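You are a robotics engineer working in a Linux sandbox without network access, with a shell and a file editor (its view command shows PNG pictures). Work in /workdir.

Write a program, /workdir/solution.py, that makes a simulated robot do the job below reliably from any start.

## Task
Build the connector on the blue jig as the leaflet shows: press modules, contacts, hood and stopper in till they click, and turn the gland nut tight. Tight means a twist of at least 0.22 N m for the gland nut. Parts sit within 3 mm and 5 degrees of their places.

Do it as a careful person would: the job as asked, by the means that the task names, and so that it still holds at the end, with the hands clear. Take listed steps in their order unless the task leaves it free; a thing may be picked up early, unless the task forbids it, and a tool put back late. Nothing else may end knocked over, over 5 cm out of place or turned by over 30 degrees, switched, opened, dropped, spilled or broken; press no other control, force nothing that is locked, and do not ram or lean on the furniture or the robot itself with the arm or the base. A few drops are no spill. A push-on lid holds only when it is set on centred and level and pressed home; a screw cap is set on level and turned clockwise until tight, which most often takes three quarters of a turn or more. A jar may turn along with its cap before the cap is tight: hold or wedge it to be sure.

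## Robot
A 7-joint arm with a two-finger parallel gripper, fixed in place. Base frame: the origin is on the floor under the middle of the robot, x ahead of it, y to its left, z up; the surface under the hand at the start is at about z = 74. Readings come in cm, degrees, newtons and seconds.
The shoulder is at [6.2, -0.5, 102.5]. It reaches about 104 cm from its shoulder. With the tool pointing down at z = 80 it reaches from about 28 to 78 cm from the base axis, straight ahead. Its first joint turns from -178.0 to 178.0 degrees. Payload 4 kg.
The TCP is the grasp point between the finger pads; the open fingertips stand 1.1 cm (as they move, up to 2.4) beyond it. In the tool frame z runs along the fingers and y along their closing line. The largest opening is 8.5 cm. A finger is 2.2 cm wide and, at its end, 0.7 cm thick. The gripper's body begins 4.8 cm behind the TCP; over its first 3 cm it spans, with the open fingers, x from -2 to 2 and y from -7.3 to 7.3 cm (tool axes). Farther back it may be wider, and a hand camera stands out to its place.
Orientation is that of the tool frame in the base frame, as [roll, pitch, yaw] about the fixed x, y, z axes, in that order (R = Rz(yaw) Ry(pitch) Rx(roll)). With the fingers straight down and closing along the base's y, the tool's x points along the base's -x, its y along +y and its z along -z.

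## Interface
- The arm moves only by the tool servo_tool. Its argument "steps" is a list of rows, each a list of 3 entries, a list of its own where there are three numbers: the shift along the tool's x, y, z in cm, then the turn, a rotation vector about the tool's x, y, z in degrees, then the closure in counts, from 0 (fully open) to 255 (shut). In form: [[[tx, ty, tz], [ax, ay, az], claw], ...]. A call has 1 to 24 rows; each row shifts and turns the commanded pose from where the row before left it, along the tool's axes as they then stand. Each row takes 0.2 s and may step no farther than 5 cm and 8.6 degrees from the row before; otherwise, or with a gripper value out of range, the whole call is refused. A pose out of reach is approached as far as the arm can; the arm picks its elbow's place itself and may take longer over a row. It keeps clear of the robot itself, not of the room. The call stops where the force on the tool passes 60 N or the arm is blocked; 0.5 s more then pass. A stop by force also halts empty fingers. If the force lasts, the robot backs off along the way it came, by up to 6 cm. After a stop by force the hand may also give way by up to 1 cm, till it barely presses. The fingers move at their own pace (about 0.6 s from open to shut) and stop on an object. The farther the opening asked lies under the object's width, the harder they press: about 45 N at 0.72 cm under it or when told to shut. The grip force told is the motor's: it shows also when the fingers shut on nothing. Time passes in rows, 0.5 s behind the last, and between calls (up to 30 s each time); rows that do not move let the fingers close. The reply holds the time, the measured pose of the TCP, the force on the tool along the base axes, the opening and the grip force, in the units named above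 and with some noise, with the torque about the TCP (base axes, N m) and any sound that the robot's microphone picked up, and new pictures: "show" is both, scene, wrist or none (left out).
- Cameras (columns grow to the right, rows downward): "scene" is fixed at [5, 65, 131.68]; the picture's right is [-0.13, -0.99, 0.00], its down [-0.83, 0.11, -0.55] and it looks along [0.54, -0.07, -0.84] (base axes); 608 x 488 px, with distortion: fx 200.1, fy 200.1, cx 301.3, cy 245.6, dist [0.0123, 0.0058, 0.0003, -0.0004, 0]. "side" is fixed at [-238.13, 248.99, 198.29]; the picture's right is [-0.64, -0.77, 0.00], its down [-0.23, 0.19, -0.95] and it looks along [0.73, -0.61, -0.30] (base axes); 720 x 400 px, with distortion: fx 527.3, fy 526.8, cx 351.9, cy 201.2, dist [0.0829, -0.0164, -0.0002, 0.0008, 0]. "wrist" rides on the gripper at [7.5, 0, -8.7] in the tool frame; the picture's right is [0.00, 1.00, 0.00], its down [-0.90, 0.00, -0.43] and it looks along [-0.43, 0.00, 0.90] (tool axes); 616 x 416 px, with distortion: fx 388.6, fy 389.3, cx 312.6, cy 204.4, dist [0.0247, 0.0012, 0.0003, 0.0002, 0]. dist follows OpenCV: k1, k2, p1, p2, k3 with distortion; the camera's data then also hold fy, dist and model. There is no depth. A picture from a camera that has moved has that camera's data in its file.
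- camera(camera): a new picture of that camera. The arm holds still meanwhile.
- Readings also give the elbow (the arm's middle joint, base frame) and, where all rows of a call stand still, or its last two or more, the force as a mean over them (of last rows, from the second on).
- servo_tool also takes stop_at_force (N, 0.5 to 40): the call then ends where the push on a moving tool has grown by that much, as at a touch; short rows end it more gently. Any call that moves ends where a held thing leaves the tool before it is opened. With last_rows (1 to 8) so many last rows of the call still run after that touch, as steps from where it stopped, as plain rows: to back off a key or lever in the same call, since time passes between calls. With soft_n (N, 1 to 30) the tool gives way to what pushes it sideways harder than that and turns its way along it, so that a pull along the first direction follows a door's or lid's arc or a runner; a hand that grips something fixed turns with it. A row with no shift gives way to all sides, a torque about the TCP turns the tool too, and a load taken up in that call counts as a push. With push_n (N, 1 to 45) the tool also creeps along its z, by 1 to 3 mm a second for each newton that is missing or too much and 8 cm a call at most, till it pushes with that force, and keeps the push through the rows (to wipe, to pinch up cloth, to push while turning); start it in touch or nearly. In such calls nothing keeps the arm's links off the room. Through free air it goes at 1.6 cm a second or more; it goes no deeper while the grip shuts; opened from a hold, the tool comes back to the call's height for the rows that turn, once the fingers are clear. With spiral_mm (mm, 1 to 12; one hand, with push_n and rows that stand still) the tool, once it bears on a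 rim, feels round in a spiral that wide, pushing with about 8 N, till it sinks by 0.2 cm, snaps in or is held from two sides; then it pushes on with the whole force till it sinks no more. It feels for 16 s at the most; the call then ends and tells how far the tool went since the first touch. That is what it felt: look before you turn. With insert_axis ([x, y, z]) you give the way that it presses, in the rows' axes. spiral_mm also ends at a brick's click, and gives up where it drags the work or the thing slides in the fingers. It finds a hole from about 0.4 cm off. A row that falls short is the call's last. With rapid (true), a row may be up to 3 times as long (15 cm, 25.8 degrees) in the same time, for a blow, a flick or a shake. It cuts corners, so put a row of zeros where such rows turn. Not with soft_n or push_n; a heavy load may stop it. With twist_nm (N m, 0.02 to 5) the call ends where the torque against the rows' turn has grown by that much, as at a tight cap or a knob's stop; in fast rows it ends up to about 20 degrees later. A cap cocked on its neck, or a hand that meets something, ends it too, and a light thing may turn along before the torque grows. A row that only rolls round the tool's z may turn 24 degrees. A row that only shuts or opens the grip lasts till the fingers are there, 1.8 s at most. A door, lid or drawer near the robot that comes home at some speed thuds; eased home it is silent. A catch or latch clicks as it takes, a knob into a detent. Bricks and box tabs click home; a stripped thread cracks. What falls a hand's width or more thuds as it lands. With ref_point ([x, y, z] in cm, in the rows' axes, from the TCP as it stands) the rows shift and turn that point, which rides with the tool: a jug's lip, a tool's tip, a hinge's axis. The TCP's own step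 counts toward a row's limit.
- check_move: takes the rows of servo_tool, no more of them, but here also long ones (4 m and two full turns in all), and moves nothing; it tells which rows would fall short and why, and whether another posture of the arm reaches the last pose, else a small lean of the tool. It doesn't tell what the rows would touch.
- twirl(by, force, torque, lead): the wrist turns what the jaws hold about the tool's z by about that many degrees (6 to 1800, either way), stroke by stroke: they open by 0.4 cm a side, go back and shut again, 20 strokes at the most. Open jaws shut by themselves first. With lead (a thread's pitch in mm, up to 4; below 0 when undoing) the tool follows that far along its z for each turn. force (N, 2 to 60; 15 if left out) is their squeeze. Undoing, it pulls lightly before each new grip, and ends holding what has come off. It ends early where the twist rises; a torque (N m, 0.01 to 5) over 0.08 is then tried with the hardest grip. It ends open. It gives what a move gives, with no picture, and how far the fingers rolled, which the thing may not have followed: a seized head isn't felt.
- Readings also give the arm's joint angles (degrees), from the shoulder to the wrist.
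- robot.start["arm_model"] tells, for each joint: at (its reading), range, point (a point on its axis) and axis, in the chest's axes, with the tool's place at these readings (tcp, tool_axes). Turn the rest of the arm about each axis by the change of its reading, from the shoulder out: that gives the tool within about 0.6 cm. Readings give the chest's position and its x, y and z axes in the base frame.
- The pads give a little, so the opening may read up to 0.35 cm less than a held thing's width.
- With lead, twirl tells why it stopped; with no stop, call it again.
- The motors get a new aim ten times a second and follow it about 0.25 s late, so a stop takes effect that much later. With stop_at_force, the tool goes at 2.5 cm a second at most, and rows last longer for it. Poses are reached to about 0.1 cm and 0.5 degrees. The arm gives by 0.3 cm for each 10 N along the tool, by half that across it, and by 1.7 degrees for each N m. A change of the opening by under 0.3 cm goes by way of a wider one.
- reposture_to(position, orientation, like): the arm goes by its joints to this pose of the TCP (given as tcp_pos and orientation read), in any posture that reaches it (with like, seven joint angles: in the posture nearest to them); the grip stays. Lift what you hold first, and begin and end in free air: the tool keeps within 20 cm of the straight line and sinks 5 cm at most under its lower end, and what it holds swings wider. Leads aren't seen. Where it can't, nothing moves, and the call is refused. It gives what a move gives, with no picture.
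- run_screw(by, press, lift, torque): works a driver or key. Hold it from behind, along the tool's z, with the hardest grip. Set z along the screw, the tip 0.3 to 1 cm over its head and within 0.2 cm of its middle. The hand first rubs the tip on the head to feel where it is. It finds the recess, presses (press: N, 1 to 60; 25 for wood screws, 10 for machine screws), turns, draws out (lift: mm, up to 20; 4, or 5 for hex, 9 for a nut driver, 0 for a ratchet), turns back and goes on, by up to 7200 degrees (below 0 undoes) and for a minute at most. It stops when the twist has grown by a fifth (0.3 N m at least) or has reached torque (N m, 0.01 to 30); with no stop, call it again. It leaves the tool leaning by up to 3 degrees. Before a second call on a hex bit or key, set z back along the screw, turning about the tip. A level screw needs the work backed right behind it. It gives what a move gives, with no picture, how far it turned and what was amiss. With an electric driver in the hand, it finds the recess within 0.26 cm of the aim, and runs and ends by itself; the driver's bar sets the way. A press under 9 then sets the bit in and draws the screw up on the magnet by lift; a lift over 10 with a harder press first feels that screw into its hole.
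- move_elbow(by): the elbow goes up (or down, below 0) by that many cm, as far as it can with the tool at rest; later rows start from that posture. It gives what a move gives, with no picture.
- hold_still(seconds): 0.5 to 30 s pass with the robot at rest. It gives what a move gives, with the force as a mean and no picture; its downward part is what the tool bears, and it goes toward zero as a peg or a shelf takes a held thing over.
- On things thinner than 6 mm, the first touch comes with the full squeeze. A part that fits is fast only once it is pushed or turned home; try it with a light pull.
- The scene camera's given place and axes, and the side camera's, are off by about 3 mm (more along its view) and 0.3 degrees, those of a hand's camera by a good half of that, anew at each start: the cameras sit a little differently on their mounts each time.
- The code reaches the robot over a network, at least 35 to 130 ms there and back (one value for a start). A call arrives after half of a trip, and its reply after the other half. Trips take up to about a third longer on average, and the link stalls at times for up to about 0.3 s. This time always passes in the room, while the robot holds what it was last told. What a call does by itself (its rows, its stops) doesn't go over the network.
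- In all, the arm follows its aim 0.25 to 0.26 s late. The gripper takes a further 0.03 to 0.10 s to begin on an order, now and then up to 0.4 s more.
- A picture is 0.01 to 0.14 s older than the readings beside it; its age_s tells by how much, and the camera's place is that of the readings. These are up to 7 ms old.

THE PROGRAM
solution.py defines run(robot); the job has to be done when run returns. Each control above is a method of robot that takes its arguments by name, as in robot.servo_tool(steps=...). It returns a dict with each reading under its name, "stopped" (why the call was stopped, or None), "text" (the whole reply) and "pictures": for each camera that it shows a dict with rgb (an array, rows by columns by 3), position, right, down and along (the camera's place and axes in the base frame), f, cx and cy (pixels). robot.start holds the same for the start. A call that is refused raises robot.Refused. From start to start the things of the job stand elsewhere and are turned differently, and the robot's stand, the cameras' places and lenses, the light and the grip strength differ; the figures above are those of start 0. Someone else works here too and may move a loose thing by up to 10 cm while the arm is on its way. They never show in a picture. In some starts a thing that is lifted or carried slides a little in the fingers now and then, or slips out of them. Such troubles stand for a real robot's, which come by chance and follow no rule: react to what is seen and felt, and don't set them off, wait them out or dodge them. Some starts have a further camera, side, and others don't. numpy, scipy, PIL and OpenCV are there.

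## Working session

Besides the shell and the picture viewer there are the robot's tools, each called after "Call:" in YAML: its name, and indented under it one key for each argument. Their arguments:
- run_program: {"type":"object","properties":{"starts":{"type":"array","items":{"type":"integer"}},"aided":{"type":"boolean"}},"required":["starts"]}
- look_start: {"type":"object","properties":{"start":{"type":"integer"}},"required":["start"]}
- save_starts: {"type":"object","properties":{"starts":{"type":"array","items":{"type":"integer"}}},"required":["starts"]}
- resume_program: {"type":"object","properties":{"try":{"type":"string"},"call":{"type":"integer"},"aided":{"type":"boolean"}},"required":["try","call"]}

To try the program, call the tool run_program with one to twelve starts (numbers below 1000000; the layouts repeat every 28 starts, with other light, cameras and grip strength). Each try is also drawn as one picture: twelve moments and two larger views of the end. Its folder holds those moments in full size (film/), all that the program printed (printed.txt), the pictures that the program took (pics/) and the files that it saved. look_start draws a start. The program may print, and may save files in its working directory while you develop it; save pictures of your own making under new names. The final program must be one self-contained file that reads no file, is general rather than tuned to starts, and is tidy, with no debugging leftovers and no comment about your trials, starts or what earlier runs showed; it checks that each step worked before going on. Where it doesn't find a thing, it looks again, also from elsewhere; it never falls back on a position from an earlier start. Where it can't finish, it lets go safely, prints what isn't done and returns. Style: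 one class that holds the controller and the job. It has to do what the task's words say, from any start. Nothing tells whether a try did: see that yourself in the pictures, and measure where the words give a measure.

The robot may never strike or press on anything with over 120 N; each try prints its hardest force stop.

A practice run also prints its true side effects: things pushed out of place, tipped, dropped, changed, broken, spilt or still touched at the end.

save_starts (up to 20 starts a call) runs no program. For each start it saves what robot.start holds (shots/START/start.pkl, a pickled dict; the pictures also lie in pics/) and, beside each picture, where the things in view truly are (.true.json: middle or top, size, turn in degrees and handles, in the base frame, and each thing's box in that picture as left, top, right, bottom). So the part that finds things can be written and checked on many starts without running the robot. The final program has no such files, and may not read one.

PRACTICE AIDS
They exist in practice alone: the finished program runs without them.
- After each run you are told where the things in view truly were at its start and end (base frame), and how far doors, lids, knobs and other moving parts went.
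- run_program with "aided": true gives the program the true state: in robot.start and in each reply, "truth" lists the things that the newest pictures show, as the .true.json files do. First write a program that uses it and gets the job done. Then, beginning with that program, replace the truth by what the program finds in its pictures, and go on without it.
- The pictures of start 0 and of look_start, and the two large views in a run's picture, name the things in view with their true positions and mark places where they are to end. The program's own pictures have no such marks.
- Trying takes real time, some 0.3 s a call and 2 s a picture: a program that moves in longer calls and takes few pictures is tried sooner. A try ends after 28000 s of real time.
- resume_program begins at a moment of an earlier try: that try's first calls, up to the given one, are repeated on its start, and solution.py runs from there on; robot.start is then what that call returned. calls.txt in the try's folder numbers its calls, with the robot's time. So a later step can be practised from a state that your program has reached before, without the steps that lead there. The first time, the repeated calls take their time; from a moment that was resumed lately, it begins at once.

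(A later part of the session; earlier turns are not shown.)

```bash
cd /workdir && cat src/p2_move.py
```

```text
    # ---------------------------------------------------------------- the arm

    def take(self, reply):
        """Notes down a reply's readings."""
        self.reading = reply
        self.tool = shift(*reply["tcp_pos"])
        self.tool[:3, :3] = Rotation.from_euler("xyz", reply["orientation"], degrees=True).as_matrix()
        self.clicked |= any(word in str(reply.get("heard")) for word in ("snap", "click"))
        return reply

    def forward(self, joints):
        """The tool's pose at these joint angles, with a point on each joint's axis and the axes."""
        pose, points, axes = self.chest, [], []
        for angle, at, point, axis in zip(joints, self.arm["at"], self.arm["point"], self.arm["axis"]):
            point, axis = np.array(point), np.array(axis)
            points.append(carry(pose, point))
            axes.append(pose[:3, :3] @ axis)
            link = turn(*axis * (angle - at))
            link[:3, 3] = point - link[:3, :3] @ point
            pose = pose @ link
        tool = shift(*self.arm["tcp"])
        tool[:3, :3] = np.array(self.arm["tool_axes"]).T
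        return pose @ tool, np.array(points), np.array(axes)

    def azimuth(self, point):
        return heading(point - self.shoulder)

    def solve(self, pose, strict=True):
        """Joint angles with the elbow up for a pose; None where it is too near the arm's limits."""
        _, points, _ = self.forward(self.arm["at"])
        wrist = carry(pose, -UP * np.linalg.norm(points[5] - carry(self.chest, np.array(self.arm["tcp"]))))
        stretch = np.linalg.norm(points[3] - points[1]) + np.linalg.norm(points[5] - points[3])
        span = np.linalg.norm(wrist - points[1])
        if strict and (span > stretch - 1.0 or np.linalg.norm((wrist - self.shoulder)[:2]) < 17):
            return None
        swing = self.azimuth(wrist)
        joints = np.array([swing, 25, 0, 85, 0, 60, wrap(heading(pose[:3, 1]) + 90 - swing)])
        moving = [0, 1, 3, 4, 5, 6]
        for _ in range(40):
            tool, points, axes = self.forward(joints)
            error = np.r_[pose[:3, 3] - tool[:3, 3], 30 * cv2.Rodrigues((pose @ inverse(tool))[:3, :3])[0].ravel()]
            if np.linalg.norm(error) < 0.05:
                break
            slopes = np.r_[np.cross(axes, tool[:3, 3] - points).T, 30 * axes.T][:, moving]
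            step = np.degrees(np.linalg.solve(slopes.T @ slopes + np.eye(6), slopes.T @ error))
            joints[moving] += step * min(1, 25 / np.abs(step).max())
        joints[6] = wrap(joints[6])
        low, high = np.array(self.arm["range"]).T
        fits = np.all((joints > low + 6) & (joints < high - 6)) and abs(joints[6]) < 162 and joints[5] > 15
        return joints if not strict or (fits and np.linalg.norm(error) < 0.2) else None

    def send(self, poses, **options):
        """Runs the tool through poses, one row each. Returns why it stopped, if it did."""
        rows, last = [], self.tool
        for pose in poses:
            step = inverse(last) @ pose
            rows.append([step[:3, 3].round(4).tolist(), turn_of(step).round(4).tolist(), self.claw])
            last = pose
        for first in range(0, len(rows), 24):
            if self.take(self.robot.servo_tool(steps=rows[first:first + 24], **options))["stopped"]:
                break
        return self.reading["stopped"]

    def line(self, goal, pace=2.0, **options):
        """A straight move of pace cm a row."""
        start = self.tool
        spin = turn_of(inverse(start) @ goal)
        count = int(max(apart(start, goal) / pace, np.linalg.norm(spin) / 7)) + 1
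        way = goal[:3, 3] - start[:3, 3]
        poses = [shift(*way * t) @ start @ turn(*spin * t) for t in np.arange(1, count + 1) / count]
        return self.send(poses, **options)

    def sink(self, goal, heights, point=(0, 0, 2), slack=0.08, way=UP):
        """Comes in by way of these heights over a pose, and makes up for the sideways miss of a point on the tool."""
        for height in heights:
            if self.line(shift(*height * way) @ goal, 0.5, stop_at_force=8):
                return
        for _ in range(2):
            miss = carry(goal, np.array(point)) - carry(self.tool, np.array(point))
            miss -= (miss @ way) * way
            if np.linalg.norm(miss) < slack:
                break
            self.line(shift(*0.6 * miss) @ self.tool)

    def over(self, goal, way=UP):
        return (self.tool - goal)[:3, 3] @ way

    def lower(self, goal, short, force, pace, way=UP):
        """Straight on till the tool is that short of a pose, or the push has grown to a force. Returns if it has."""
        return bool(self.line(shift(*(short - self.over(goal, way)) * way) @ self.tool, pace, stop_at_force=force))

    def lift(self, height):
        if self.line(shift(z=height) @ self.tool, 1.2):
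            raise Trouble("stopped on the way up: " + self.reading["stopped"])

    def open_to(self, opening, move=True):
        self.claw = round(np.interp(opening, (0, 1.0, 1.8, 3.55, 5.21, 6.85, 8.5), (255, 225, 200, 150, 100, 50, 0)))
        if move:
            self.send([self.tool])

    # ---------------------------------------------------------------- keeping clear

    def hand_points(self, opening, load=None):
        """Balls (x, y, z, radius) in the tool frame that stand for the hand and the part it carries."""
        tip, half = fingertip(opening), opening / 2
        balls = []
        for sign in (-1, 1):
            for back, across, out, radius in ((0.25, 0.85, 0.25, 0.25), (0.25, 0.85, 0.5, 0.25),
                                              *((h, 0.75, 0.35, 0.35) for h in (0.9, 1.6, 2.3, 3.0)),
                                              *((h, 0.5, 0.85, 0.45) for h in (1.1, 1.8, 2.5, 3.2)),
                                              (3.9, 0.8, 1.4, 0.6), (4.5, 1.35, 0.7, 0.6), (5.1, 0.8, 2.55, 0.65),
                                              (5.6, 1.35, 0.6, 0.6), (6.3, 0.8, 2.5, 0.65), (7.5, 0.8, 2.4, 0.8)):
                balls += [(x, sign * (half + out), tip - back, radius) for x in (-across, 0, across)]
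        balls += [(x, y, -6.3, 1.3) for x in (-0.8, 0.8) for y in (-2.5, 0, 2.5)]
        balls += [(0, y, -8.5, 2.0) for y in (-4.6, 4.6)]
        balls += [(0, 0, z, 4.2) for z in (-10.5, -13, -15, -17, -20, -23, -27)] + [(0, 0, -31, 5.5)]
        balls += [(8.2, y, -9.7, 2.4) for y in (-0.6, 0.6)] + [(5, 0, -11.5, 1.8)]
        balls += [(5.6, y, -15.3, 2.4) for y in (-3, 0, 3)]
        balls += [(-4.5, y, z, 1.6) for y in (-1, 1) for z in (-9.1, -11.4)]
        if load:
            balls += [(*point, 0) for point in carry(load.grip, skin(load.kind))]
        return np.array(balls)

    def clearance(self, poses, opening, without=(), load=None, margin=0.6):
        """The least gap between the hand at these poses and anything known; the leaflet is given a margin."""
        balls = self.hand_points(opening, load)
        points = np.array([carry(pose, balls[:, :3]) for pose in poses])
        gaps = np.minimum(self.gap(self.room + self.bodies([*without, "leaflet"]), points, 10.0),
                          self.gap(self.bodies(set(self.things) - {"leaflet"}), points, 10.0) - margin)
        return np.min(gaps - balls[:, 3])

    def joint_path(self, start, goal):
        """Poses along the joints' straight way between two poses, easing in and out."""
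        first, last = self.solve(start, strict=False), self.solve(goal, strict=False)
        dense = [self.forward(first + (last - first) * t)[0] for t in np.linspace(0, 1, 13)]
        rows = max(max(apart(a, b) / 4.2, np.linalg.norm(turn_of(inverse(a) @ b)) / 7.5)
                   for a, b in zip(dense, dense[1:])) * 12
        pace = np.ones(int(rows) + 3)
        pace[[0, -1]] = 0.4
        return [self.forward(first + (last - first) * t)[0] for t in (np.cumsum(pace) / pace.sum())[:-1]] + [goal]

    def height(self, pose):
        """How far the lowest point of the hand and its load is over the table."""
        balls = self.hand_points(self.reading["grip_width"], self.held)
        return np.min(carry(pose, balls[:, :3])[:, 2] - balls[:, 3]) - self.table_z

    def raised(self, pose, rise, pull=0.0, aside=0.0):
        """The pose lifted, set aside, and drawn in by pull or by what the arm's reach asks."""
        outward = unit((pose[:3, 3] - self.shoulder) * (1, 1, 0))
        lifted = shift(*max(rise, 0) * UP + aside * np.cross(UP, outward)) @ pose
        for way in sorted(range(-30, 16, 2), key=lambda way: abs(way + pull)):
            if self.solve(shift(*outward * way) @ lifted) is not None:
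                return shift(*outward * way) @ lifted
        return pose

    def travel(self, goal):
        """Goes to a pose in free air by a way that keeps clear of everything known."""
        opening = self.reading["grip_width"] if self.held else max(self.reading["grip_width"], 8.5 - self.claw / 31)
        ends = [self.tool, goal]
        need = min(self.clearance(ends, opening, load=self.held) - 0.2, 1.5)
        ways = list(product(((0, 0), (10, 0), (-10, 0), (0, 10), (0, -10)),
                            ((12, 0), (18, 0), (12, 10), (18, 10), (18, 20), (30, 6), (30, 20))))
        if np.linalg.norm((goal - self.tool)[:2, 3]) < 13:
            ways.insert(0, ((), (0, 0)))
        best = None
        for asides, (height, pull) in ways:
            stops = [self.raised(end, height - self.height(end), pull, aside) for end, aside in zip(ends, asides)]
            poses = [pose for a, b in zip([self.tool] + stops, stops + [goal]) if np.abs(a - b).max() > 1e-3
                     for pose in self.joint_path(a, b)]
            if not poses:
                return
            middle = [pose for pose in poses if min(apart(pose, end) for end in ends) > 7]
            spare = self.clearance(poses, opening, load=self.held) - need
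            if middle:
                spare = min(spare, self.clearance(middle, opening, load=self.held) / 3 - 1)
            if best is None or spare > best[0]:
                best = spare, poses
            if spare >= 0:
                break
        if best[0] < -0.7:
            raise Trouble("no clear way")
        if self.send(best[1]):
            raise Trouble("stopped on the way: " + self.reading["stopped"])
        if apart(self.tool, goal) > 0.6:
            self.line(goal)
        self.mind_elbow()

    def mind_elbow(self):
        """Raises the elbow where it has strayed to the side."""
        ideal = self.forward(self.solve(self.tool, strict=False))[1][3]
        if np.linalg.norm(ideal - self.reading["elbow"]) > 12:
            self.take(self.robot.move_elbow(by=float(min(ideal[2] - self.reading["elbow"][2] + 0.5, 35))))

    # ---------------------------------------------------------------- taking stock

    def overlook(self, azimuth):
        """A picture from high up, to which the arm goes by its joints."""
        pose = shift(*self.shoulder[:2], self.table_z + 45) @ turn(z=azimuth) @ shift(x=47) @ turn(y=-38) @ DOWN
        angles = Rotation.from_matrix(pose[:3, :3]).as_euler("xyz", degrees=True)
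        try:
            self.take(self.robot.reposture_to(position=pose[:3, 3].tolist(), orientation=angles.tolist(),
                                              like=self.solve(pose, strict=False).tolist()))
        except self.robot.Refused:
            self.travel(pose)
        return self.snap()

    def table_points(self, view):
        """Points at the table's height that show its colour."""
        line = np.arange(-100, 100, 0.5)
        points = np.stack(np.meshgrid(line, line, [self.table_z]), -1).reshape(-1, 3) + (*self.shoulder[:2], 0)
        mask = cv2.morphologyEx(np.uint8(self.shade(view, "table")), cv2.MORPH_OPEN, np.ones((7, 7))) > 0
        return points[self.lookup(mask & view.free, self.project(view, points))]

    def sweep(self):
        """Sweeps the camera along the table from high up."""
        start = min(self.azimuth(self.tool[:3, 3]), MAST_AZIMUTH)
        self.line(shift(z=max(0, self.table_z + 36 - self.tool[2, 3])) @ self.tool, 3)
        views = [self.overlook(start)]
        if self.table is None:
            self.set_balance(views, "yellow")
        points = self.table_points(views[0])
        if len(points) < 200:
            raise Trouble("no table under the hand")
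        for way, limit in ((1, MAST_AZIMUTH), (-1, -120)):
            azimuth = start
            while way * (limit - azimuth) > 6:
                beyond = way * wrap(heading((points - self.shoulder).T) - azimuth)
                if np.sum(beyond > 19) < 20:
                    break
                azimuth += way * min(25, abs(limit - azimuth))
                views.append(self.overlook(azimuth))
                points = np.r_[points, self.table_points(views[-1])]
        if self.table is None:
            self.set_balance(views, "table")
            self.note_table(points)
        return views

    def set_balance(self, views, colour):
        """Takes the colour cast out of the pictures, by the table's colour."""
        tint = np.median(np.concatenate([view.image[self.shade(view, colour)] for view in views]), axis=0)
        self.balance = TABLE_TINT * tint[0] / tint
        for view in views:
            view.shades = {}

    def note_table(self, points):
        """Notes down the table and the walls behind and beside it."""
        middle, size, angle = cv2.minAreaRect(points[:, :2].astype(np.float32))
        angle += 90 * (size[0] > size[1])
        away = self.azimuth(np.r_[middle, 0])
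        self.table = shift(*middle, self.table_z) @ turn(z=away + wrap(angle - away, 180))
        self.table_size = np.sort(size)
        depth, half = self.table_size / 2
        self.room = [(self.table, [box(depth, half, -5, 0), box(10, 150, -70, 31, depth + 10.5),
                                   box(10, 150, -70, 200, depth + 21), box(150, 10, -70, 200, y=-half - 18.5)])]
```

```bash
cd /workdir && sed -n 1,345p src/p3_job.py
```

```text
    def look_at(self, point, far=24, swing=0, slant=0, bearing=0):
        """A picture of a point from about that far. The hand is swung round the upright and slanted toward the
        robot, or toward a bearing beside it."""
        wishes = product((0, 6, 14), range(-120, 121, 30), range(-30, 41, 10))
        for more, yaw, tilt in sorted(wishes, key=lambda w: w[0] / 6 + abs(w[1] - swing) / 50 + abs(w[2] - slant) / 14):
            eye = shift(*point) @ turn(z=self.azimuth(point) + bearing) @ turn(y=-tilt) @ shift(z=far + more)
            pose = eye @ turn(z=yaw) @ turn(y=-20) @ DOWN @ shift(*-self.mount[:3, 3])
            sight = np.linspace(point, eye[:3, 3], 20)[3:]
            by_mast = self.azimuth(carry(pose, -30 * UP)) > max(MAST_AZIMUTH, self.azimuth(point) + 3)
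            if (not by_mast and self.solve(pose) is not None and self.clearance([pose], 8.5, load=self.held) > 3
                    and self.gap(self.bodies(set(self.things) - {"leaflet"}), sight).min() > 1):
                self.travel(pose)
                return self.snap()
        raise Trouble("no place to look from")

    def middle(self, name):
        thing = self.things[name]
        if name in self.astray or name != "leaflet" and not is_upright(thing.pose):
            return carry(thing.pose, UP * top(thing.kind) / 2)
        return carry(thing.pose, UP * thing.kind.spots[0, 2])

    def looks(self, name):
        """Near pictures of a thing where it is taken to be; of a big one from two sides."""
        wishes = [(27, -50, 20), (27, 50, -10)] if is_big(self.things[name].kind) else [(22, 0, 0)]
        return [self.look_at(self.middle(name), *wish) for wish in wishes]

    def look_round(self, point, far):
        return [self.look_at(point, far, *wish) for wish in ((-30, 30, 60), (0, -30, 0), (30, 30, -60))]

    def searches(self, name):
        """Pictures in which to seek a thing, ever farther afield, with the place and the radius to seek it in."""
        if name in self.things:
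            point = self.middle(name)
            if name not in self.astray:
                yield self.looks(name), point, 14
            yield self.look_round(point, 32), point, 15
        yield self.sweep(), None, 120
        depth, half = self.table_size / 2
        for point in carry(self.table, grid((-depth / 2, depth / 2), np.linspace(10 - half, half - 10, 5), 0)):
            if self.gap(self.bodies(set(self.things) - {"leaflet"}), point) > 3:
                yield [self.look_at(point, 34)], point, 18

    def locate(self, name):
        """Finds a thing afresh, and returns near pictures of it."""
        if not self.held:
            self.open_to(8.5, move=False)
        fallen = name in self.astray
        for views, point, radius in self.searches(name):
            if not self.find(views, name, point, radius, fallen):
                continue
            if fallen or point is None or np.linalg.norm(self.middle(name) - point) > 3:
                views = self.look_round(self.middle(name), 23 + 4 * is_big(self.things[name].kind)) if fallen \
                    else self.looks(name)
                if not self.find(views, name, self.middle(name), 4, fallen):
                    continue
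            for other in {"housing", "hood"} & set(self.things) - {name}:
                if apart(self.things[other].pose, self.things[name].pose) < 16:
                    self.find(views, other, self.middle(other), 4)
            self.astray.discard(name)
            return views
        if sort_of(name) in FITTINGS:
            self.astray.add(name)
        raise Trouble(f"the {name} is not to be found")

    def take_stock(self):
        """Finds the things on the table and sets the camera's place on the hand right."""
        views = self.sweep()
        if not self.find(views, "leaflet") and not self.find(self.sweep(), "leaflet"):
            raise Trouble("the leaflet is not to be found")
        if not self.find(views, "jig"):
            self.locate("jig")
        self.find_parts(views)
        self.calibrate()
        for name in set(self.things) - {"jig"}:
            thing = self.things[name]
            near = self.showing(views, thing.kind, thing.pose)
            thing.pose = self.refine(near, name, thing.pose, self.bodies([name]))[0]
        return self.read_leaflet(views)

    def find_parts(self, views):
        """Seeks the parts, and the wooden stands where the parts that belong on them are."""
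        for stand, names in (("rest", ("hood", "housing", "gasket")), ("block", COLOURS)):
            places = [self.middle(name) for name in names if self.find(views, name)]
            if places:
                self.find(views, stand, np.median(places, axis=0), 14)
        for name in ("nut", "grommet", "stopper"):
            self.find(views, name)

    def calibrate(self):
        """Fits the jig and the camera's place on the hand together, in pictures from all round."""
        for _ in range(3):
            wishes = (27, -90, 0), (21, 0, 30), (20, 0, -20), (27, 90, 0)
            views = [self.look_at(self.middle("jig"), *wish) for wish in wishes]
            jig, mount = self.things["jig"], self.mount
            result = self.fit(views, [(jig.kind, jig.pose)], (1, 1, 0.04, 0, 0, 5), self.bodies(["jig"]),
                              (18, 12, 8, 5, 3, 2, 2), mount_spread=(0.3, 0.3, 0.4, 0.3, 0.3, 0.3))
            if result.match > 0.7:
                jig.pose = result.motion @ jig.pose
                self.table_z = self.table[2, 3] = jig.pose[2, 3]
                return
            self.mount = mount
            self.locate("jig")
        raise Trouble("the jig cannot be measured")

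    def read_leaflet(self, views):
        """The order of the modules in the leaflet's fourth picture, from the jig's -x end."""
        sheet = self.things["leaflet"].pose
        patch = grid((-0.2, 0, 0.2), (-0.25, 0, 0.25), 0)
        spots = np.c_[MODULE_SPOTS, np.zeros(4)][:, None] + patch
        for attempt in range(3):
            best = 0, ()
            for view, offset in product(views, grid(np.arange(-0.4, 0.5, 0.2), np.arange(-0.8, 0.9, 0.2), 0)):
                pixels = self.project(view, carry(sheet, spots + offset))
                share = {colour: self.lookup(self.shade(view, ALIKE.get(colour, (colour,))[0]), pixels).mean(1)
                         for colour in COLOURS}
                for order in permutations(COLOURS):
                    best = max(best, (np.prod([share[colour][k] for k, colour in enumerate(order)]), order))
            if best[0] > 0.3:
                return best[1]
            views = [self.look_at(carry(sheet, spots[1, 4]), 28, 30 * attempt, 40)]
        raise Trouble("the leaflet cannot be read")

    def contacts(self):
        return [name for name in self.things if sort_of(name) == "contact"]

    def find_contacts(self):
        """Notes down the contacts that stand in the block's holes; if it sees none, it looks from nearer."""
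        for name in self.contacts():
            del self.things[name]
        views = self.locate("block")
        kind, line = KINDS["contact"], (np.arange(4) - 1.5) * CONTACT_PITCH
        block = self.things["block"].pose
        for _ in range(2):
            for k, hole in enumerate(grid(line, line, kind.levels[0])):
                pose, others = block @ shift(*hole), self.bodies()
                result = self.fit(views, [(kind, pose)], (0.3, 0.3, 0, 0, 0, 0), others)
                pose = result.motion @ pose
                if result.match > 0.5 and result.share > 0.25 and self.colour_share(views, kind, pose, others) > 0.4:
                    self.things[f"contact {k}"] = SimpleNamespace(kind=kind, pose=pose)
            if self.contacts():
                return
            views = [self.look_at(point, 22) for point in carry(block, grid((-5, 5), (-5, 5), BLOCK_TOP))]

    # ---------------------------------------------------------------- taking parts up

    def grasps(self, name, askew, tight):
        """Ways to take a part, the handiest first, each with the fingertips' pose on it and the tool's roll."""
        fitting, part = FITTINGS[sort_of(name)], self.things[name].pose
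        holds = fitting.side_holds + fitting.spare_holds * tight if askew else fitting.holds
        leans, grasps = range(-171, 181, 9) if askew else LEANS, []
        for rank, hold in enumerate(holds):
            for yaw, lean in product(hold.yaws, [lean for lean in leans if abs(lean) <= hold.lean]):
                place = shift(*hold.at, hold.low + 1.1 * abs(np.sin(np.radians(lean))))
                tips = shift(z=hold.width / 2) @ turn(z=yaw) @ turn(x=90) @ place if hold.by_ends else place @ turn(z=yaw)
                tips = tips @ turn(y=-lean)
                for roll in hold.rolls:
                    axes = part @ tips @ turn(x=roll)
                    slant = np.degrees(np.arccos(np.clip(axes[2, 2], -1, 1)))
                    if slant < MOST_SLANT and abs(axes[2, 1]) < 0.5:
                        swing = wrap(heading(axes[:3, 1]) - 90 - self.azimuth(part[:3, 3]))
                        cost = (2 * rank + 4 * self.misses.count((name, hold)) + max(abs(lean) * (not tight), slant) / 8
                                + abs(roll) / 2.5 + abs(swing) / 200 + 3 * abs(axes[2, 1]) * (slant > 30))
                        grasps.append(SimpleNamespace(
                            name=name, kind=self.things[name].kind, cost=cost, hold=hold, yaw=yaw, lean=lean, roll=roll,
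                            slant=slant, tips=tips, opening=hold.width + (0.7 if tight else 1.4), askew=askew,
                            tight=tight, awkward=tight or abs(lean) > MOST_SLANT, lost=False))
        return sorted(grasps, key=lambda grasp: grasp.cost)

    def reach_for(self, grasp):
        """Works a grasp out for a part where it is. Returns the hand's way to it, or None if there is no room."""
        part, width, itself = self.things[grasp.name].pose, grasp.hold.width, [grasp.name]
        back = DOWN @ shift(z=-fingertip(width))
        goal = part @ grasp.tips @ turn(x=grasp.roll) @ back
        deeper = 0.0
        if grasp.askew:
            deeper = min(0.6, self.clearance([shift(z=0.5) @ goal], width, itself, margin=-9) - 0.57)
            if deeper + 1.1 * abs(goal[2, 0]) < 0.22:
                return None
        tips = inverse(part) @ shift(z=-deeper) @ part @ grasp.tips
        grasp.hand, grasp.approach = tips @ back, tips @ turn(x=grasp.roll) @ back
        grasp.grip, goal = inverse(grasp.hand), part @ grasp.approach
        grasp.way = -goal[:3, 2] if grasp.askew else UP
        poses = [shift(*far * grasp.way) @ goal for far in (0, 1, 2, LIFT)] + [shift(z=LIFT) @ goal]
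        room = self.clearance(poses, grasp.opening, itself, margin=0.0 if grasp.tight else 0.6)
        if room < (-0.06 if grasp.tight else 0.04 if grasp.askew else 0.13):
            return None
        return poses if all(self.solve(poses[k]) is not None for k in (0, -1)) else None

    def plan(self, name, seat):
        """Chooses how to hold a part where it is; if it can be, so that it can also be set on its seat."""
        best, settings = None, {}
        for askew, tight in ((False, False), (True, False), (True, True))[not is_upright(self.things[name].pose):]:
            for grasp in self.grasps(name, askew, tight):
                if best and grasp.cost >= best.cost - 0.3:
                    break
                poses = self.reach_for(grasp)
                if not poses:
                    continue
                room = self.clearance(poses, grasp.opening, [name, "block", "rest"])
                grasp.cost += (8 if tight else 2) * max(0, 1 - room)
                key = grasp.hold, grasp.lean, grasp.yaw * bool(grasp.kind.period)
                if seat and key not in settings:
                    settings[key] = self.plan_setting(grasp, seat)
                if seat and settings[key]:
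                    grasp.cost += settings[key].cost
                elif seat and not tight:  # it will be put down: stood up, but a contact only laid another way
                    grasp.cost += 12 + (sort_of(name) == "contact") * (grasp.slant - abs(grasp.lean)) / 8
                best = grasp if not best or grasp.cost < best.cost else best
            if best:
                return best
        raise Trouble(f"no way to hold the {name}")

    def plan_setting(self, load, seat):
        """The best turn for a held part on its seat, and how far short of the seat the fingers have to stop."""
        fitting = FITTINGS[sort_of(load.name)]
        options = []
        for yaw in () if load.awkward else fitting.yaws:
            across = sort_of(load.name) == "contact" and yaw not in SIDES
            yaw -= 0 if load.kind.period else load.yaw
            pose = self.things["jig"].pose @ shift(*seat) @ turn(z=yaw) @ load.hand
            roll = wrap(heading(pose[:3, 1]) + 90 - self.azimuth(pose[:3, 3]))
            backdrop = carry(inverse(self.table), pose[:3, 3] - 1.1 * (seat[2] + 7) * pose[:3, 0])
            dark = load.kind.colour == "black" and np.any(np.abs(backdrop[:2]) > self.table_size / 2)
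            options.append((abs(roll) / 200 + 0.5 * dark + 2.5 * across, yaw, pose))
        best, others = None, set(self.things) - {"jig"}

        def is_clear(pose, z):
            return self.clearance([shift(z=z) @ pose], load.hold.width + 0.7, others) > 0.04

        for cost, yaw, pose in sorted(options, key=lambda option: option[0]):
            above = shift(z=fitting.mouth + 3) @ pose
            if (best and cost >= best.cost) or not is_clear(pose, fitting.stands):
                continue
            room = self.clearance([pose, above], load.hold.width + 1, [load.name, "jig"])
            if room > 0.5 and self.solve(pose) is not None and self.solve(above) is not None:
                short = next((z for z in np.arange(-0.7, fitting.stands, 0.1) if is_clear(pose, z)), fitting.stands)
                cost += max(0, short - 1.2) + max(0, 2.5 - room)
                if not best or cost < best.cost:
                    best = SimpleNamespace(cost=cost, yaw=yaw, short=short)
        return best

    def track(self, name, views, spread=0.4):
        """Fits a thing to new pictures where it is taken to be, or close by. Returns whether it is there."""
        thing, others = self.things[name], self.bodies([name])
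        leans = 1.5 if 0.87 < thing.pose[2, 2] < 0.9995 else 0
        spin = 3 if thing.kind.period or not is_upright(thing.pose) else 0

        def fitted(start):
            result = self.fit(views, [(thing.kind, start)], (spread, spread, 0.1 * leans, leans, leans, spin), others,
                              (14, 9, 5, 3, 2), frame=shift(*start[:3, 3]))
            return result.match, result.motion @ start

        match, pose = fitted(thing.pose)
        if match < 0.62:
            offsets = np.r_[ring(0.8, 0), ring(1.6, 0)[:8 * is_big(thing.kind)]]
            beside = max((fitted(shift(*offset) @ thing.pose) for offset in offsets), key=lambda fit: fit[0])
            match, pose = beside if beside[0] > match + 0.08 else (match, pose)
        if match < 0.5 or match < 0.72 and self.colour_share(views, thing.kind, pose, others) < 0.45:
            return False
        thing.pose = pose
        return True

    def hover(self, name, seat):
        """Brings the open hand over a part and measures it there. Returns the grasp and its depth."""
        for _ in range(3):
            load = self.plan(name, seat)
            part = self.things[name].pose
            goal = part @ load.approach
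            tips = carry(goal, grid((-1.1, 1.1), (-load.hold.width / 2, load.hold.width / 2), fingertip(load.hold.width)))
            depth = np.max(carry(part, skin(load.kind)) @ load.way) - np.min(tips @ load.way)
            self.open_to(load.opening, move=False)
            far = depth + 2.5 + 2 * is_big(load.kind)
            self.travel(self.raised(shift(*far * load.way) @ goal, 0))
            if self.track(name, [self.snap()]):
                return load, depth
            if load.askew:
                self.astray.add(name)
            elif sort_of(name) == "contact":
                self.find_contacts()
                break
            self.locate(name)
        raise Trouble(f"the {name} is not where it was")

    def pick(self, name, seat=None):
        """Takes a part up."""
        if name not in self.things or name in self.astray or name in ("housing", "hood"):
            self.locate(name)
        load, depth = self.hover(name, seat)
        goal = self.things[name].pose @ load.approach
        self.misses.append((name, load.hold))
        self.sink(goal, (depth + 0.6,), slack=0.2, way=load.way)
        if self.lower(goal, 0.1, 6, 0.35, load.way) and self.over(goal, load.way) > 0.3:
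            raise Trouble(f"the fingers touched something beside the {name}")
        self.misses.pop()
        self.sink(goal, (), slack=0.12, way=load.way)
        miss = inverse(self.tool) @ goal
        self.open_to(0)
        if abs(self.reading["grip_width"] - load.hold.width) > 0.4:
            raise Trouble(f"the fingers did not shut on the {name}")
        load.grip = load.taken = shift(miss[0, 3], 0, miss[2, 3]) @ turn(y=turn_of(miss)[1]) @ inverse(load.hand)
        del self.things[name]
        load.attitude = shift(*-self.tool[:3, 3]) @ self.tool
        self.held, self.clicked, self.second_look = load, False, True
        self.lift(LIFT)
        self.check_grip()

    def holds(self):
        gone = self.held.lost or "left the tool" in str(self.reading["stopped"])
        return self.reading["grip_width"] > 0.7 * self.held.hold.width - 0.2 and not gone

    def check_grip(self):
        if not self.holds():
            raise Trouble(f"the {self.held.name} has left the fingers")

    def check_hold(self):
        """Takes a picture and measures how the part lies in the fingers, where it may have slid down and swung."""
        self.check_grip()
        load, view = self.held, self.snap()
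        frame, best = self.tool @ shift(z=1.5), (0.0, None)
        loose = load.askew and load.hold.width < 2 or load.hold is HOOD_NECK
        for drop, swing in SLIDES:
            if abs(swing) > 20 * drop + 24 * (abs(load.lean) > 32):
                continue
            spread = ((0.08, 0.05, 0.15, 2, 2, 2) if loose else (0.2, 0.05, 0.3, 0, 4, 0) if swing or abs(load.lean) > 32
                      else (0.05, 0.05, 0.3, 0, 1, 0))
            pose = shift(z=-drop) @ frame @ turn(y=swing) @ inverse(frame) @ self.tool @ load.taken
            result = self.fit([view], [(load.kind, pose)], spread, [], in_hand=True, frame=frame)
            doubt = bool(drop or swing) * (0.11 + 0.02 * drop + abs(swing) / 500 + 2 / max(result.count, 1))
            best = max(best, (result.match - doubt, result.motion @ pose), key=lambda fit: fit[0])
            if best[0] > 0.8:
                break
        load.grip = inverse(self.tool) @ best[1] if best[0] > 0.5 else load.taken
        if np.linalg.norm(turn_of(load.grip @ inverse(load.taken))) > 14:
            load.taken, load.awkward = load.grip, True
        load.lost = load.hold.width < 0.3 and best[0] < 0.3  # the opening does not tell so thin a hold from none
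        self.check_grip()
        return view

    # ---------------------------------------------------------------- setting parts in

    def measure_assembly(self, view, hover):
        """Measures the assembly past the part in the hand, from where that hides it least."""
        jig = self.things["jig"]

        def shown(pose):
```

```bash
cd /workdir && sed -n 346,690p src/p3_job.py
```

```text
            trial = SimpleNamespace(**{**vars(view), "tool": pose})
            points, _, outward, _ = self.contour(trial, jig.kind, jig.pose)
            return self.in_sight(trial, points + 0.06 * outward, self.bodies(), view.free).sum()

        if not is_big(self.held.kind) and self.track("jig", [view], 0.3):
            return True
        poses = [shift(*hover[:3, 1] * side + (0, 0, up)) @ hover
                 for side, up in ((8, 1), (-8, 1), (11, 6), (-11, 6), (7, 12), (-7, 12))]
        poses = [pose for pose in poses if self.solve(pose) is not None
                 and self.clearance([pose], self.reading["grip_width"], load=self.held) > 1.5]
        for pose in sorted(poses, key=lambda pose: apart(pose, hover) - shown(pose) / 3)[:2]:
            self.travel(pose)
            if self.track("jig", [self.snap()], 0.3):
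                return True
        return False

    def bring(self, seat):
        """Carries the held part over its seat and measures both. Returns the plan for setting it."""
        load, fitting = self.held, FITTINGS[sort_of(self.held.name)]
        for _ in range(3):
            setting = self.plan_setting(load, seat)
            if not setting:
                raise Trouble(f"no way to set the {load.name}")
            height = max(fitting.mouth, top(self.kinds["jig"]) - seat[2]) + 2.5
            hover = shift(z=height) @ self.seated(seat, setting.yaw)
            self.travel(hover)
            view = self.check_hold()
            if not load.awkward and not self.measure_assembly(view, hover):
                before = self.things["jig"].pose
                self.locate("jig")
                if np.abs(self.things["jig"].pose - before).max() > 0.3:
                    continue
            if apart(self.tool, hover) > 2:
                self.travel(hover)
                self.check_hold()
            if load.awkward:
                raise Trouble(f"the {load.name} has swung in the fingers")
            return setting
        raise Trouble("the assembly cannot be measured")

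    def seated(self, seat, yaw):
        """The tool's pose when the held part is on its seat."""
        return self.things["jig"].pose @ shift(*seat) @ turn(z=yaw) @ inverse(self.held.grip)

    def let_go(self):
        load = self.held
        self.open_to(load.hold.width + 0.7)
        self.things[load.name] = SimpleNamespace(kind=load.kind, pose=self.tool @ load.grip)
        self.held = None

    def free_place(self):
        """A pose in which to set the held part on the table, so that it is easy to take up again:
        upright if it can stand so, else on its side, else as it lay."""
        load, opening = self.held, self.held.hold.width + 1.4
        lean = np.degrees(np.arctan2(load.grip[0, 2], -load.grip[2, 2]))
        tilts = () if load.tight else (90, -90, 0) if sort_of(load.name) == "contact" else (0, 90, -90)
        hands = [turn(y=tilt - lean) @ DOWN for tilt in tilts if abs(lean - tilt) < MOST_SLANT + 5]
        places = grid(*(np.arange(3 - half, half - 3, 2) for half in self.table_size / 2), 0)
        for attitude in hands + [load.attitude]:
            options = []
            for hand in (turn(z=yaw) @ attitude for yaw in range(0, 360, 15)):
                foot = places[:, None] + carry(hand @ load.grip, skin(load.kind)[::3]) * (1, 1, 0) + 0.7 * UP
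                room = np.minimum(self.gap(self.bodies(), carry(self.table, foot), 7.0).min(1),
                                  (self.table_size / 2 - np.abs(foot[..., :2])).min((1, 2)) - 1)
                for place, spare in zip(places[room > 2], room[room > 2]):
                    pose = self.table @ shift(*place) @ hand
                    roll = wrap(heading(pose[:3, 1]) + 90 - self.azimuth(pose[:3, 3]))
                    options.append((apart(pose, self.tool) - 6 * spare + abs(roll) / 15, pose))
            for _, pose in sorted(options, key=lambda option: option[0])[:1000:2]:
                axis = (pose @ load.grip)[:3, 2]
                bearing = heading(-axis) if abs(axis[2]) < 0.7 else heading(pose[:3, 1]) + 90
                again = shift(*pose[:3, 3] + 2.5 * UP) @ turn(z=bearing) @ turn(y=-45 * (axis[2] < 0.7)) @ DOWN
                poses = [shift(z=-self.height(pose)) @ pose, again]
                above = [shift(z=LIFT) @ pose for pose in poses]
                if all(self.solve(pose) is not None for pose in poses + above) and self.clearance(above, opening) > 2:
                    return poses[0]
        raise Trouble(f"no place to put the {load.name} down")

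    def put_down(self):
        """Sets the held part on a free place on the table."""
        name, goal = self.held.name, self.free_place()
        self.travel(shift(z=LIFT) @ goal)
        self.check_hold()
        goal = shift(z=-self.height(goal)) @ goal
        self.sink(goal, (1.2,), slack=0.5)
        self.lower(goal, -0.6, 3, 0.2)
        self.let_go()
        self.line(self.tool @ shift(z=-top(self.things[name].kind) - 0.5), 1.0)
        self.astray.add(name)

    def insert(self, seat):
        """Sets the held part in, as far as the fingers can follow it, and lets go of it."""
        load, fitting = self.held, FITTINGS[sort_of(self.held.name)]
        setting = self.bring(seat)
        goal = self.seated(seat, setting.yaw)
        unslid = self.things["jig"].pose @ shift(*seat) @ load.hand
        force = 16 if fitting.clicks and not load.askew else 8
        self.sink(goal, (fitting.mouth + 1.1, fitting.mouth + 0.45), load.grip[:3, 3])
        self.clicked = False
        for feel_round in (False, False, True, False):
            self.check_grip()
            if self.clicked or self.over(goal) < fitting.stands + 0.2:
                break
            if feel_round:
                self.send([self.tool] * 8, push_n=force, insert_axis=(-self.tool[2, :3]).tolist(), spiral_mm=4)
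            else:
                self.lower(unslid, setting.short + 0.15, force, 0.22)
        dragged = (self.tool - goal)[:2, 3]
        if not self.clicked and self.over(goal) > fitting.stands + 0.3:
            raise Trouble(f"the {load.name} does not go in")
        if np.linalg.norm(dragged) > 0.45:
            self.things["jig"].pose = shift(*dragged) @ self.things["jig"].pose
        self.let_go()
        self.astray.add(load.name)

    def hand_over(self, point, opening, roll=0):
        """The upright tool's pose with its fingertips at a point; roll is counted from the arm's own direction."""
        return shift(*point) @ turn(z=self.azimuth(point) + roll) @ DOWN @ shift(z=-fingertip(opening))

    def press(self, name, seat, force):
        """Presses a part down with the shut fingers. Returns how far it is still over its seat."""
        part = self.things[name]
        crown = carry(self.things["jig"].pose, np.add(seat, (0, 0, top(part.kind))))
        goal = self.hand_over(crown, 0, heading(self.tool[:3, 1]) + 90 - self.azimuth(crown))
        start = max(part.pose[2, 3] + top(part.kind) - crown[2], 0) + 0.9
        self.lift(start + 0.3 - self.over(goal))
        self.open_to(0)
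        self.sink(goal, (start,), slack=0.15)
        self.lower(goal, -1.2, force, 0.2)
        left = self.over(goal)
        part.pose = self.things["jig"].pose @ shift(*seat) @ shift(z=left)
        self.lift(2)
        return left

    def lies_on(self, name, seat, view):
        """Whether a picture from above shows a part in its place, or so little over it that it stands by itself."""
        self.track("jig", [view], 0.3)
        kind, stands, others = self.things[name].kind, FITTINGS[sort_of(name)].stands, self.bodies([name])
        for height in np.arange(0, stands, 1.0):
            pose = self.things["jig"].pose @ shift(*seat) @ shift(z=height)
            result = self.fit([view], [(kind, pose)], (0.1, 0.1, 0.3, 1, 1, 0.5), others, (4, 3, 2))
            if (result.match > 0.6 and np.all(np.abs(result.change) < (0.25, 0.25, 0.8, 2.8, 2.8, 2))
                    and self.colour_share([view], kind, result.motion @ pose, others) > 0.45):
                self.things[name].pose = result.motion @ pose
                return True
        return False

    def tighten(self, seat):
        """Turns the nut clockwise, stroke by stroke, till it has twice stood up to the twist asked for."""
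        hold = FITTINGS["nut"].holds[0]
        point = carry(self.things["jig"].pose, np.add(seat, (0, 0, hold.low)))
        for first, count in ((96, 24), (130, 12), (-34, 12)):
            stroke = [self.hand_over(point, hold.width, first - 8 * k) for k in range(count + 1)]
            if self.clearance(stroke, hold.width + 1.2, ["jig", "nut"]) > 1:
                break
        else:
            raise Trouble("no room to turn the nut")
        if self.tool[2, 2] > -0.995 or apart(self.tool, stroke[0]) > 2:
            self.lift(LIFT)
            self.travel(shift(z=LIFT) @ stroke[0])
        for _ in range(300 // count):
            self.open_to(hold.width + 1.2, move=False)
            self.roll_to(stroke[0])
            self.open_to(0)
            if abs(self.reading["grip_width"] - hold.width) > 0.4:
                raise Trouble("the fingers did not shut on the nut")
            resists = self.send([self.tool @ turn(z=8 * k) for k in range(1, count + 1)], push_n=8,
                                twist_nm=0.4 * NUT_TWIST)
            self.open_to(hold.width + 1.2)
            self.mind_elbow()
            if resists and self.twist(stroke[0], hold) and self.twist(stroke[0], hold):
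                self.lift(LIFT)
                return
        raise Trouble("the nut does not get tight")

    def roll_to(self, pose):
        """Rolls the open hand about its own axis, the way that keeps the wrist in its range, and comes to a pose."""
        rolls = [wrap(heading(tool[:3, 1]) + 90 - self.azimuth(pose[:3, 3])) for tool in (self.tool, pose)]
        turns = np.linspace(rolls[0] - rolls[1], 0, int(abs(rolls[0] - rolls[1]) / 22) + 2)
        self.line(pose @ turn(z=-turns[0]))
        if self.send([self.tool @ turn(z=turns[0] - angle) for angle in turns[1:]]):
            raise Trouble("stopped while turning back: " + self.reading["stopped"])
        self.sink(pose, (), slack=0.1)

    def twist(self, pose, hold):
        """Takes a fresh grip on the nut and turns it slowly. Returns whether the twist rose to what is asked."""
        self.roll_to(pose)
        self.open_to(0)
        stopped = self.send([self.tool @ turn(z=2 * k) for k in range(1, 25)], push_n=8, twist_nm=NUT_TWIST)
        self.open_to(hold.width + 1.2)
        return bool(stopped) and "torque" in stopped

    def make_fast(self, name, seat):
        """Brings a part that stands in its place home, and checks that it is."""
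        if name == "nut":
            self.tighten(seat)
            seat = np.subtract(seat, (0, 0, NUT_TRAVEL))
            home = abs(self.press(name, seat, 6)) < 0.4
        elif name == "grommet":
            home = abs(self.press(name, seat, 10)) < 0.25
        elif not FITTINGS[sort_of(name)].clicks:
            self.lift(4)
            self.open_to(8.5, move=False)
            self.lift(3)
            home = self.lies_on(name, seat, self.snap())
        elif self.clicked:
            self.lift(top(self.things[name].kind) + 0.5)
            home = True
        else:
            for force in (22, 35):
                level = abs(self.press(name, seat, force)) < 0.4
                home = level and self.clicked
                if home:
                    break
            if level and not home and self.fitted[-1][0] == "gasket":
                self.astray.discard(name)
                self.turn_housing(name)
                return
        if not home:
            raise Trouble(f"the {name} is not home")
        self.astray.discard(name)
        del self.things[name]
        self.fitted.append((name, seat))
        self.note_assembly()

    def note_assembly(self):
        kind = KINDS["jig"]
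        for name, seat in self.fitted:
            kind = joined(kind, KINDS[sort_of(name)], seat)
        self.kinds["jig"] = self.things["jig"].kind = kind

    # ---------------------------------------------------------------- the job

    def steps(self, order):
        """The leaflet's steps as parts and their seats in the jig's frame."""
        cells = [(k - 1.5) * CELL_PITCH for k in range(4)]
        return [("housing", (0, 0, JIG_TOP)), ("gasket", (0, 0, 3.8)),
                *((colour, (x, 0, 2.0)) for colour, x in zip(order, cells)),
                *(("contact", (x, y, 4.4)) for x in cells for y in (-HOLE_Y, HOLE_Y)),
                ("hood", (0, 0, 4.5)), ("grommet", (0, 0, 10.95)), ("nut", (0, 0, 12.1)), ("stopper", (0, 0, 12.55))]

    def turn_housing(self, module):
        """The cells are keyed, and the housing looks the same from both sides. A first module that goes all the way
        in without a click shows it to be the wrong way round: the parts come off, to be fitted anew."""
        self.turns += 1
        if self.turns > 2:
            raise Trouble(f"the {module} module does not click")
        print("The first module does not click: turning the housing round.")
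        self.keep_trying(self.set_aside, module)
        for _ in range(2):
            name, seat = self.fitted.pop()
            self.note_assembly()
            pose = self.things["jig"].pose @ shift(*seat) @ turn(z=180)
            self.things[name] = SimpleNamespace(kind=KINDS[name], pose=pose)
            if name == "gasket":
                self.keep_trying(self.set_aside, name)

    def set_aside(self, name):
        if not self.held:
            self.pick(name)
        self.put_down()

    def next_contact(self):
        """The contact to fit next: one that has fallen, else the nearest."""
        fallen = [name for name in self.astray if sort_of(name) == "contact"]
        if not fallen and not self.contacts():
            self.find_contacts()
        names = fallen or sorted(self.contacts(), key=lambda name: apart(self.things[name].pose, self.tool))
        if not names:
            self.astray.add("contact")
        return names[0] if names else "contact"

    def has_landed(self, name, seat):
        """Whether a part that was last seen near its seat stands in its place."""
        point = carry(self.things["jig"].pose, np.add(seat, (0, 0, top(KINDS[sort_of(name)]))))
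        if not (self.second_look or name == "nut") or name not in self.astray & set(self.things):
            return False
        self.second_look = False
        if np.linalg.norm((self.middle(name) - point)[:2]) > 4:
            return False
        self.open_to(8.5, move=False)
        view = self.look_at(point, 22, 0, 30)
        if not self.track("jig", [view], 0.3):
            self.locate("jig")
        if not self.lies_on(name, seat, view):
            return False
        point = carry(self.things["jig"].pose, np.add(seat, (0, 0, top(KINDS[sort_of(name)]))))
        self.travel(self.hand_over(point + 5 * UP, 8.5))
        return True

    def do_step(self, sort, seat):
        """Takes a part, sets it on its seat and makes it fast. One that lies awkwardly is first put down elsewhere."""
        name = self.held.name if self.held else self.next_contact() if sort == "contact" else sort
        if not self.has_landed(name, seat):
            for _ in range(3):
                if not self.held:
                    self.pick(name, seat)
                if self.plan_setting(self.held, seat):
                    break
                self.put_down()
            else:
                raise Trouble(f"no way to set the {name}")
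            self.insert(seat)
        self.make_fast(name, seat)

    def keep_trying(self, action, *arguments):
        for attempt in range(1, 7):
            try:
                return action(*arguments)
            except (Trouble, self.robot.Refused) as trouble:
                print(f"Trouble: {trouble}")
                self.back_off(put_down=attempt % 2 == 0)
        raise Defeat(f"the {arguments[0]} could not be fitted")

    def back_off(self, put_down):
        """Draws the hand up after a mishap, and notes a part that has left it."""
        if self.held and not self.holds():
            name = self.held.name
            self.let_go()
            self.things[name].pose[2, 3] = self.table_z + self.floor(name, self.things[name].pose[:3, 3])
            self.astray.add(name)
        elif not self.held and self.claw == 255 and self.reading["grip_width"] > 0.3:
            self.open_to(min(self.reading["grip_width"] + 1, 8.5))
        self.line(shift(z=np.clip(14 - self.height(self.tool), 0, 5)) @ self.tool, 1.0)
        if self.held and put_down:
            try:
                self.put_down()
            except (Trouble, self.robot.Refused):
                self.back_off(put_down=False)

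    def build(self):
        """Does the whole job, and ends with the hand empty and clear."""
        steps = self.steps(COLOURS)
        try:
            steps = self.steps(self.take_stock())
            while len(self.fitted) < len(steps):
                self.keep_trying(self.do_step, *steps[len(self.fitted)])
            print("The connector is built.")
        except (Trouble, Defeat, self.robot.Refused) as trouble:
            print(f"Giving up: {trouble}. Not fitted:", ", ".join(name for name, _ in steps[len(self.fitted):]))
        self.back_off(put_down=True)
        if self.held:
            self.lower(self.tool, -self.height(self.tool), 3, 0.3)
            self.let_go()
            self.back_off(put_down=False)
```

```bash
cd /workdir && cat tr.sh dev.py dev_a.py dev_p.py; ls runs | tail -12
```

```text
#!/bin/bash
# tr.sh run_start pattern [n]
grep -v '^  #' runs/$1/trace.txt | grep -v ' pic ' | sed -n "/$2/,\$p" | cut -c1-${4:-165} | head -${3:-40}


import pickle,time,os,traceback
np.set_printoptions(legacy="1.25",suppress=True)
TN={'connector jig':'jig','connector housing':'housing','housing gasket':'gasket','rubber grommet':'grommet','orange module':'orange','white module':'white','blue module':'blue','green module':'green','connector hood':'hood','gland nut':'nut','gland stopper':'stopper','connector leaflet':'leaflet','connector parts block':'block','connector shell rest':'rest','power contact':'contact'}
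class Wrap:
    def __init__(s,robot,d): s.r=robot; s.n=0; s.start=robot.start; s.Refused=robot.Refused; s.d=d; s.truth=[]
    def __getattr__(s,k):
        f=getattr(s.r,k)
        def g(**a):
            s.n+=1; r=f(**a)
            if 'truth' in r and r['truth']: s.truth=r['truth']
            if k!='camera':
                o={x:(np.round(y,2).tolist() if x=='insert_axis' else y) for x,y in a.items() if x not in('steps','like','position','orientation')}
                s.d.note(f"  #{s.n} {k[:5]} {len(a.get('steps',[]))} {o or ''} p{r['tcp_pos']} f{r['force']} tq{r['wrist_torque'][2]} w{r['grip_width']} j3 {r['joint angles'][2]} j7 {r['joint angles'][6]} {(r['stopped'] or '').replace('the force on the tool changed by as much as was asked','TOUCH').split('; the commanded')[0]} {r.get('heard') or ''} {r.get('the tool went since the first touch','')}")
            return r
        return g
class Dev(ConnectorBuilder):
    def __init__(s,robot,ck=None):
        s.log=[]; s.out=open('trace.txt','w'); s.tag=''; w=Wrap(robot,s)
        if ck:
            s.__dict__.update(ck['state']); s.robot=w; w.n=ck['n']; s.take(robot.start)
        else: super().__init__(w)
    def note(s,t): s.out.write(t+'\n'); s.out.flush()
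    def state(s): return {k:v for k,v in s.__dict__.items() if k not in('robot','log','out','reading')}
    def check(s,label):
        s.note(f'== CK {label} call {s.robot.n} t={s.reading["time"]} cpu={time.process_time():.0f}')
    def view_of(s,picture):
        import sys
        f=sys._getframe(2); tag=s.tag+' '+f.f_code.co_name+'<'+f.f_back.f_code.co_name
        s.log.append(dict(pic=picture,tool=s.tool,reading={k:v for k,v in s.reading.items() if k not in('pictures','truth')},tag=tag,state=pickle.dumps(plain(s.state())),truth=s.robot.truth))
        s.note(f' pic {len(s.log)-1} {tag}')
        return super().view_of(picture)
    def err(s,name,pose,kind):
        c=carry(pose,np.array([0,0,top(KINDS[sort_of(name)])/2])); T=[t for t in s.robot.truth if TN.get(t['name'])==sort_of(name)]
        if not T or name=='leaflet': return str(c.round(2))
        t=min(T,key=lambda t:np.linalg.norm(c-t['centre'])); return f"{c.round(2)} err {(c-t['centre']).round(2)} yaw {wrap(heading(pose[:3,0])-t['yaw'],kind.period or 1e-9):.1f} tilt {np.degrees(np.arccos(min(1,pose[2,2]))):.1f}/{t['tilt']}"
    def fit(s,*a,**k):
        r=super().fit(*a,**k); s.last=f'm{r.match:.2f} s{r.share:.2f} {r.change.round(2)}'; return r
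    def find(s,views,name,*a,**k):
        r=super().find(views,name,*a,**k); t=s.things.get(name)
        s.note(f" find {name} {r} "+(f"{t.score:.2f} {s.err(name,t.pose,t.kind)}" if r else '')); return r
    def track(s,name,*a,**k):
        r=super().track(name,*a,**k); t=s.things[name]; s.note(f" track {name} {r} {s.last} {s.err(name,t.pose,t.kind)}"); return r
    def check_hold(s,*a,**k):
        v=super().check_hold(*a,**k); h=s.held; d=inverse(h.taken)@h.grip; s.note(f" hold {s.last} moved {(h.grip-h.taken)[:3,3].round(2)} {turn_of(h.grip@inverse(h.taken))[1]:.1f} {s.err(h.name,s.tool@h.grip,h.kind)}"); return v
    def plan(s,*a,**k):
        t=time.process_time(); p=super().plan(*a,**k); s.note(f" plan {p.name} {p.hold[:2]} yaw {p.yaw} lean {p.lean} roll {p.roll} tight {p.tight:d} slant {np.degrees(np.arccos(-(s.things[p.name].pose@p.approach)[2,2]-1e-9)):.0f} cost {p.cost:.2f} cpu {time.process_time()-t:.0f}"); return p
    def put_down(s):
        n=s.held.name; super().put_down(); t=s.things[n]; s.note(f" put down {n} {s.err(n,t.pose,t.kind)}")
    def calibrate(s):
        super().calibrate(); s.note(f" calib {s.last} mount {s.mount[:3,3].round(2)} {turn_of(inverse(CAMERA)@s.mount).round(2)} z {s.table_z:.2f} {s.err('jig',s.things['jig'].pose,KINDS['jig'])}")
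    def insert(s,*a,**k):
        n=s.held.name; super().insert(*a,**k); s.note(f" inserted left {s.things[n].pose[2,3]-s.table_z-a[0][2]:.2f} clicked {s.clicked}")
    def lies_on(s,name,*a):
        r=super().lies_on(name,*a); t=s.things[name]; s.note(f" lies_on {r} {s.last} {s.err(name,t.pose,t.kind)}"); return r
    def back_off(s,put_down):
        import sys; s.note(f" TROUBLE {sys.exc_info()[1]}"); super().back_off(put_down)
    def do_step(s,sort,seat):
        s.tag=sort; s.check(sort); super().do_step(sort,seat)
    def press(s,*a,**k):
        r=super().press(*a,**k); s.note(f' pressed left {r:.2f} clicked {s.clicked}'); return r
    def save(s): pickle.dump(dict(log=s.log,truth=[],start={k:v for k,v in s.robot.start.items() if k!='pictures'}),open('log.pkl','wb'))
def plain(x):
    if isinstance(x,tuple) and hasattr(x,'_fields'): return {'__nt':type(x).__name__,'v':[plain(y) for y in x]}
    if isinstance(x,SimpleNamespace): return {'__ns':plain(vars(x))}
    if isinstance(x,dict): return {k:plain(v) for k,v in x.items()}
    if isinstance(x,(list,tuple)): return type(x)(plain(y) for y in x)
    return x
def unplain(x):
    if isinstance(x,dict):
        if '__nt' in x: return globals()[x['__nt']](*[unplain(y) for y in x['v']])
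        if '__ns' in x: return SimpleNamespace(**unplain(x['__ns']))
        return {k:unplain(v) for k,v in x.items()}
    if isinstance(x,(list,tuple)): return type(x)(unplain(y) for y in x)
    return x
def run(robot):
    d=Dev(robot)
    try:
        d.build(); d.check('end'); d.tag='end'; d.looks('jig')
    except Exception:
        traceback.print_exc(limit=-3)
    finally: d.save()
CAP=900
PLAN={19:([0,2,6],{'contact':[('hover',0,2,6)]}),
 14:([0,1,2,3,4],{'gasket':[('seat',.8,.8)],'white':[('seat',.7,.7)],'blue':[('seat',0,5)]}),
 5:([0,14],{}),
 6:([0,14],{}),
 10:([0,14,15,17],{'grommet':[('foot',0.3,40)],'stopper':[('foot',0.2,0)]}),
 9:([0,2,6,7],{'contact':[('foot',.3,10),0,0,('foot',.2,80)]}),
 11:([0,14,15,16],{'nut':[('foot',0.3,10)]}),
 15:([0,1,2],{}),
}
032_start46
032_start50
032_start53
032_start54
033_start10
033_start11
033_start14
033_start15
033_start19
033_start5
033_start6
033_start9
```

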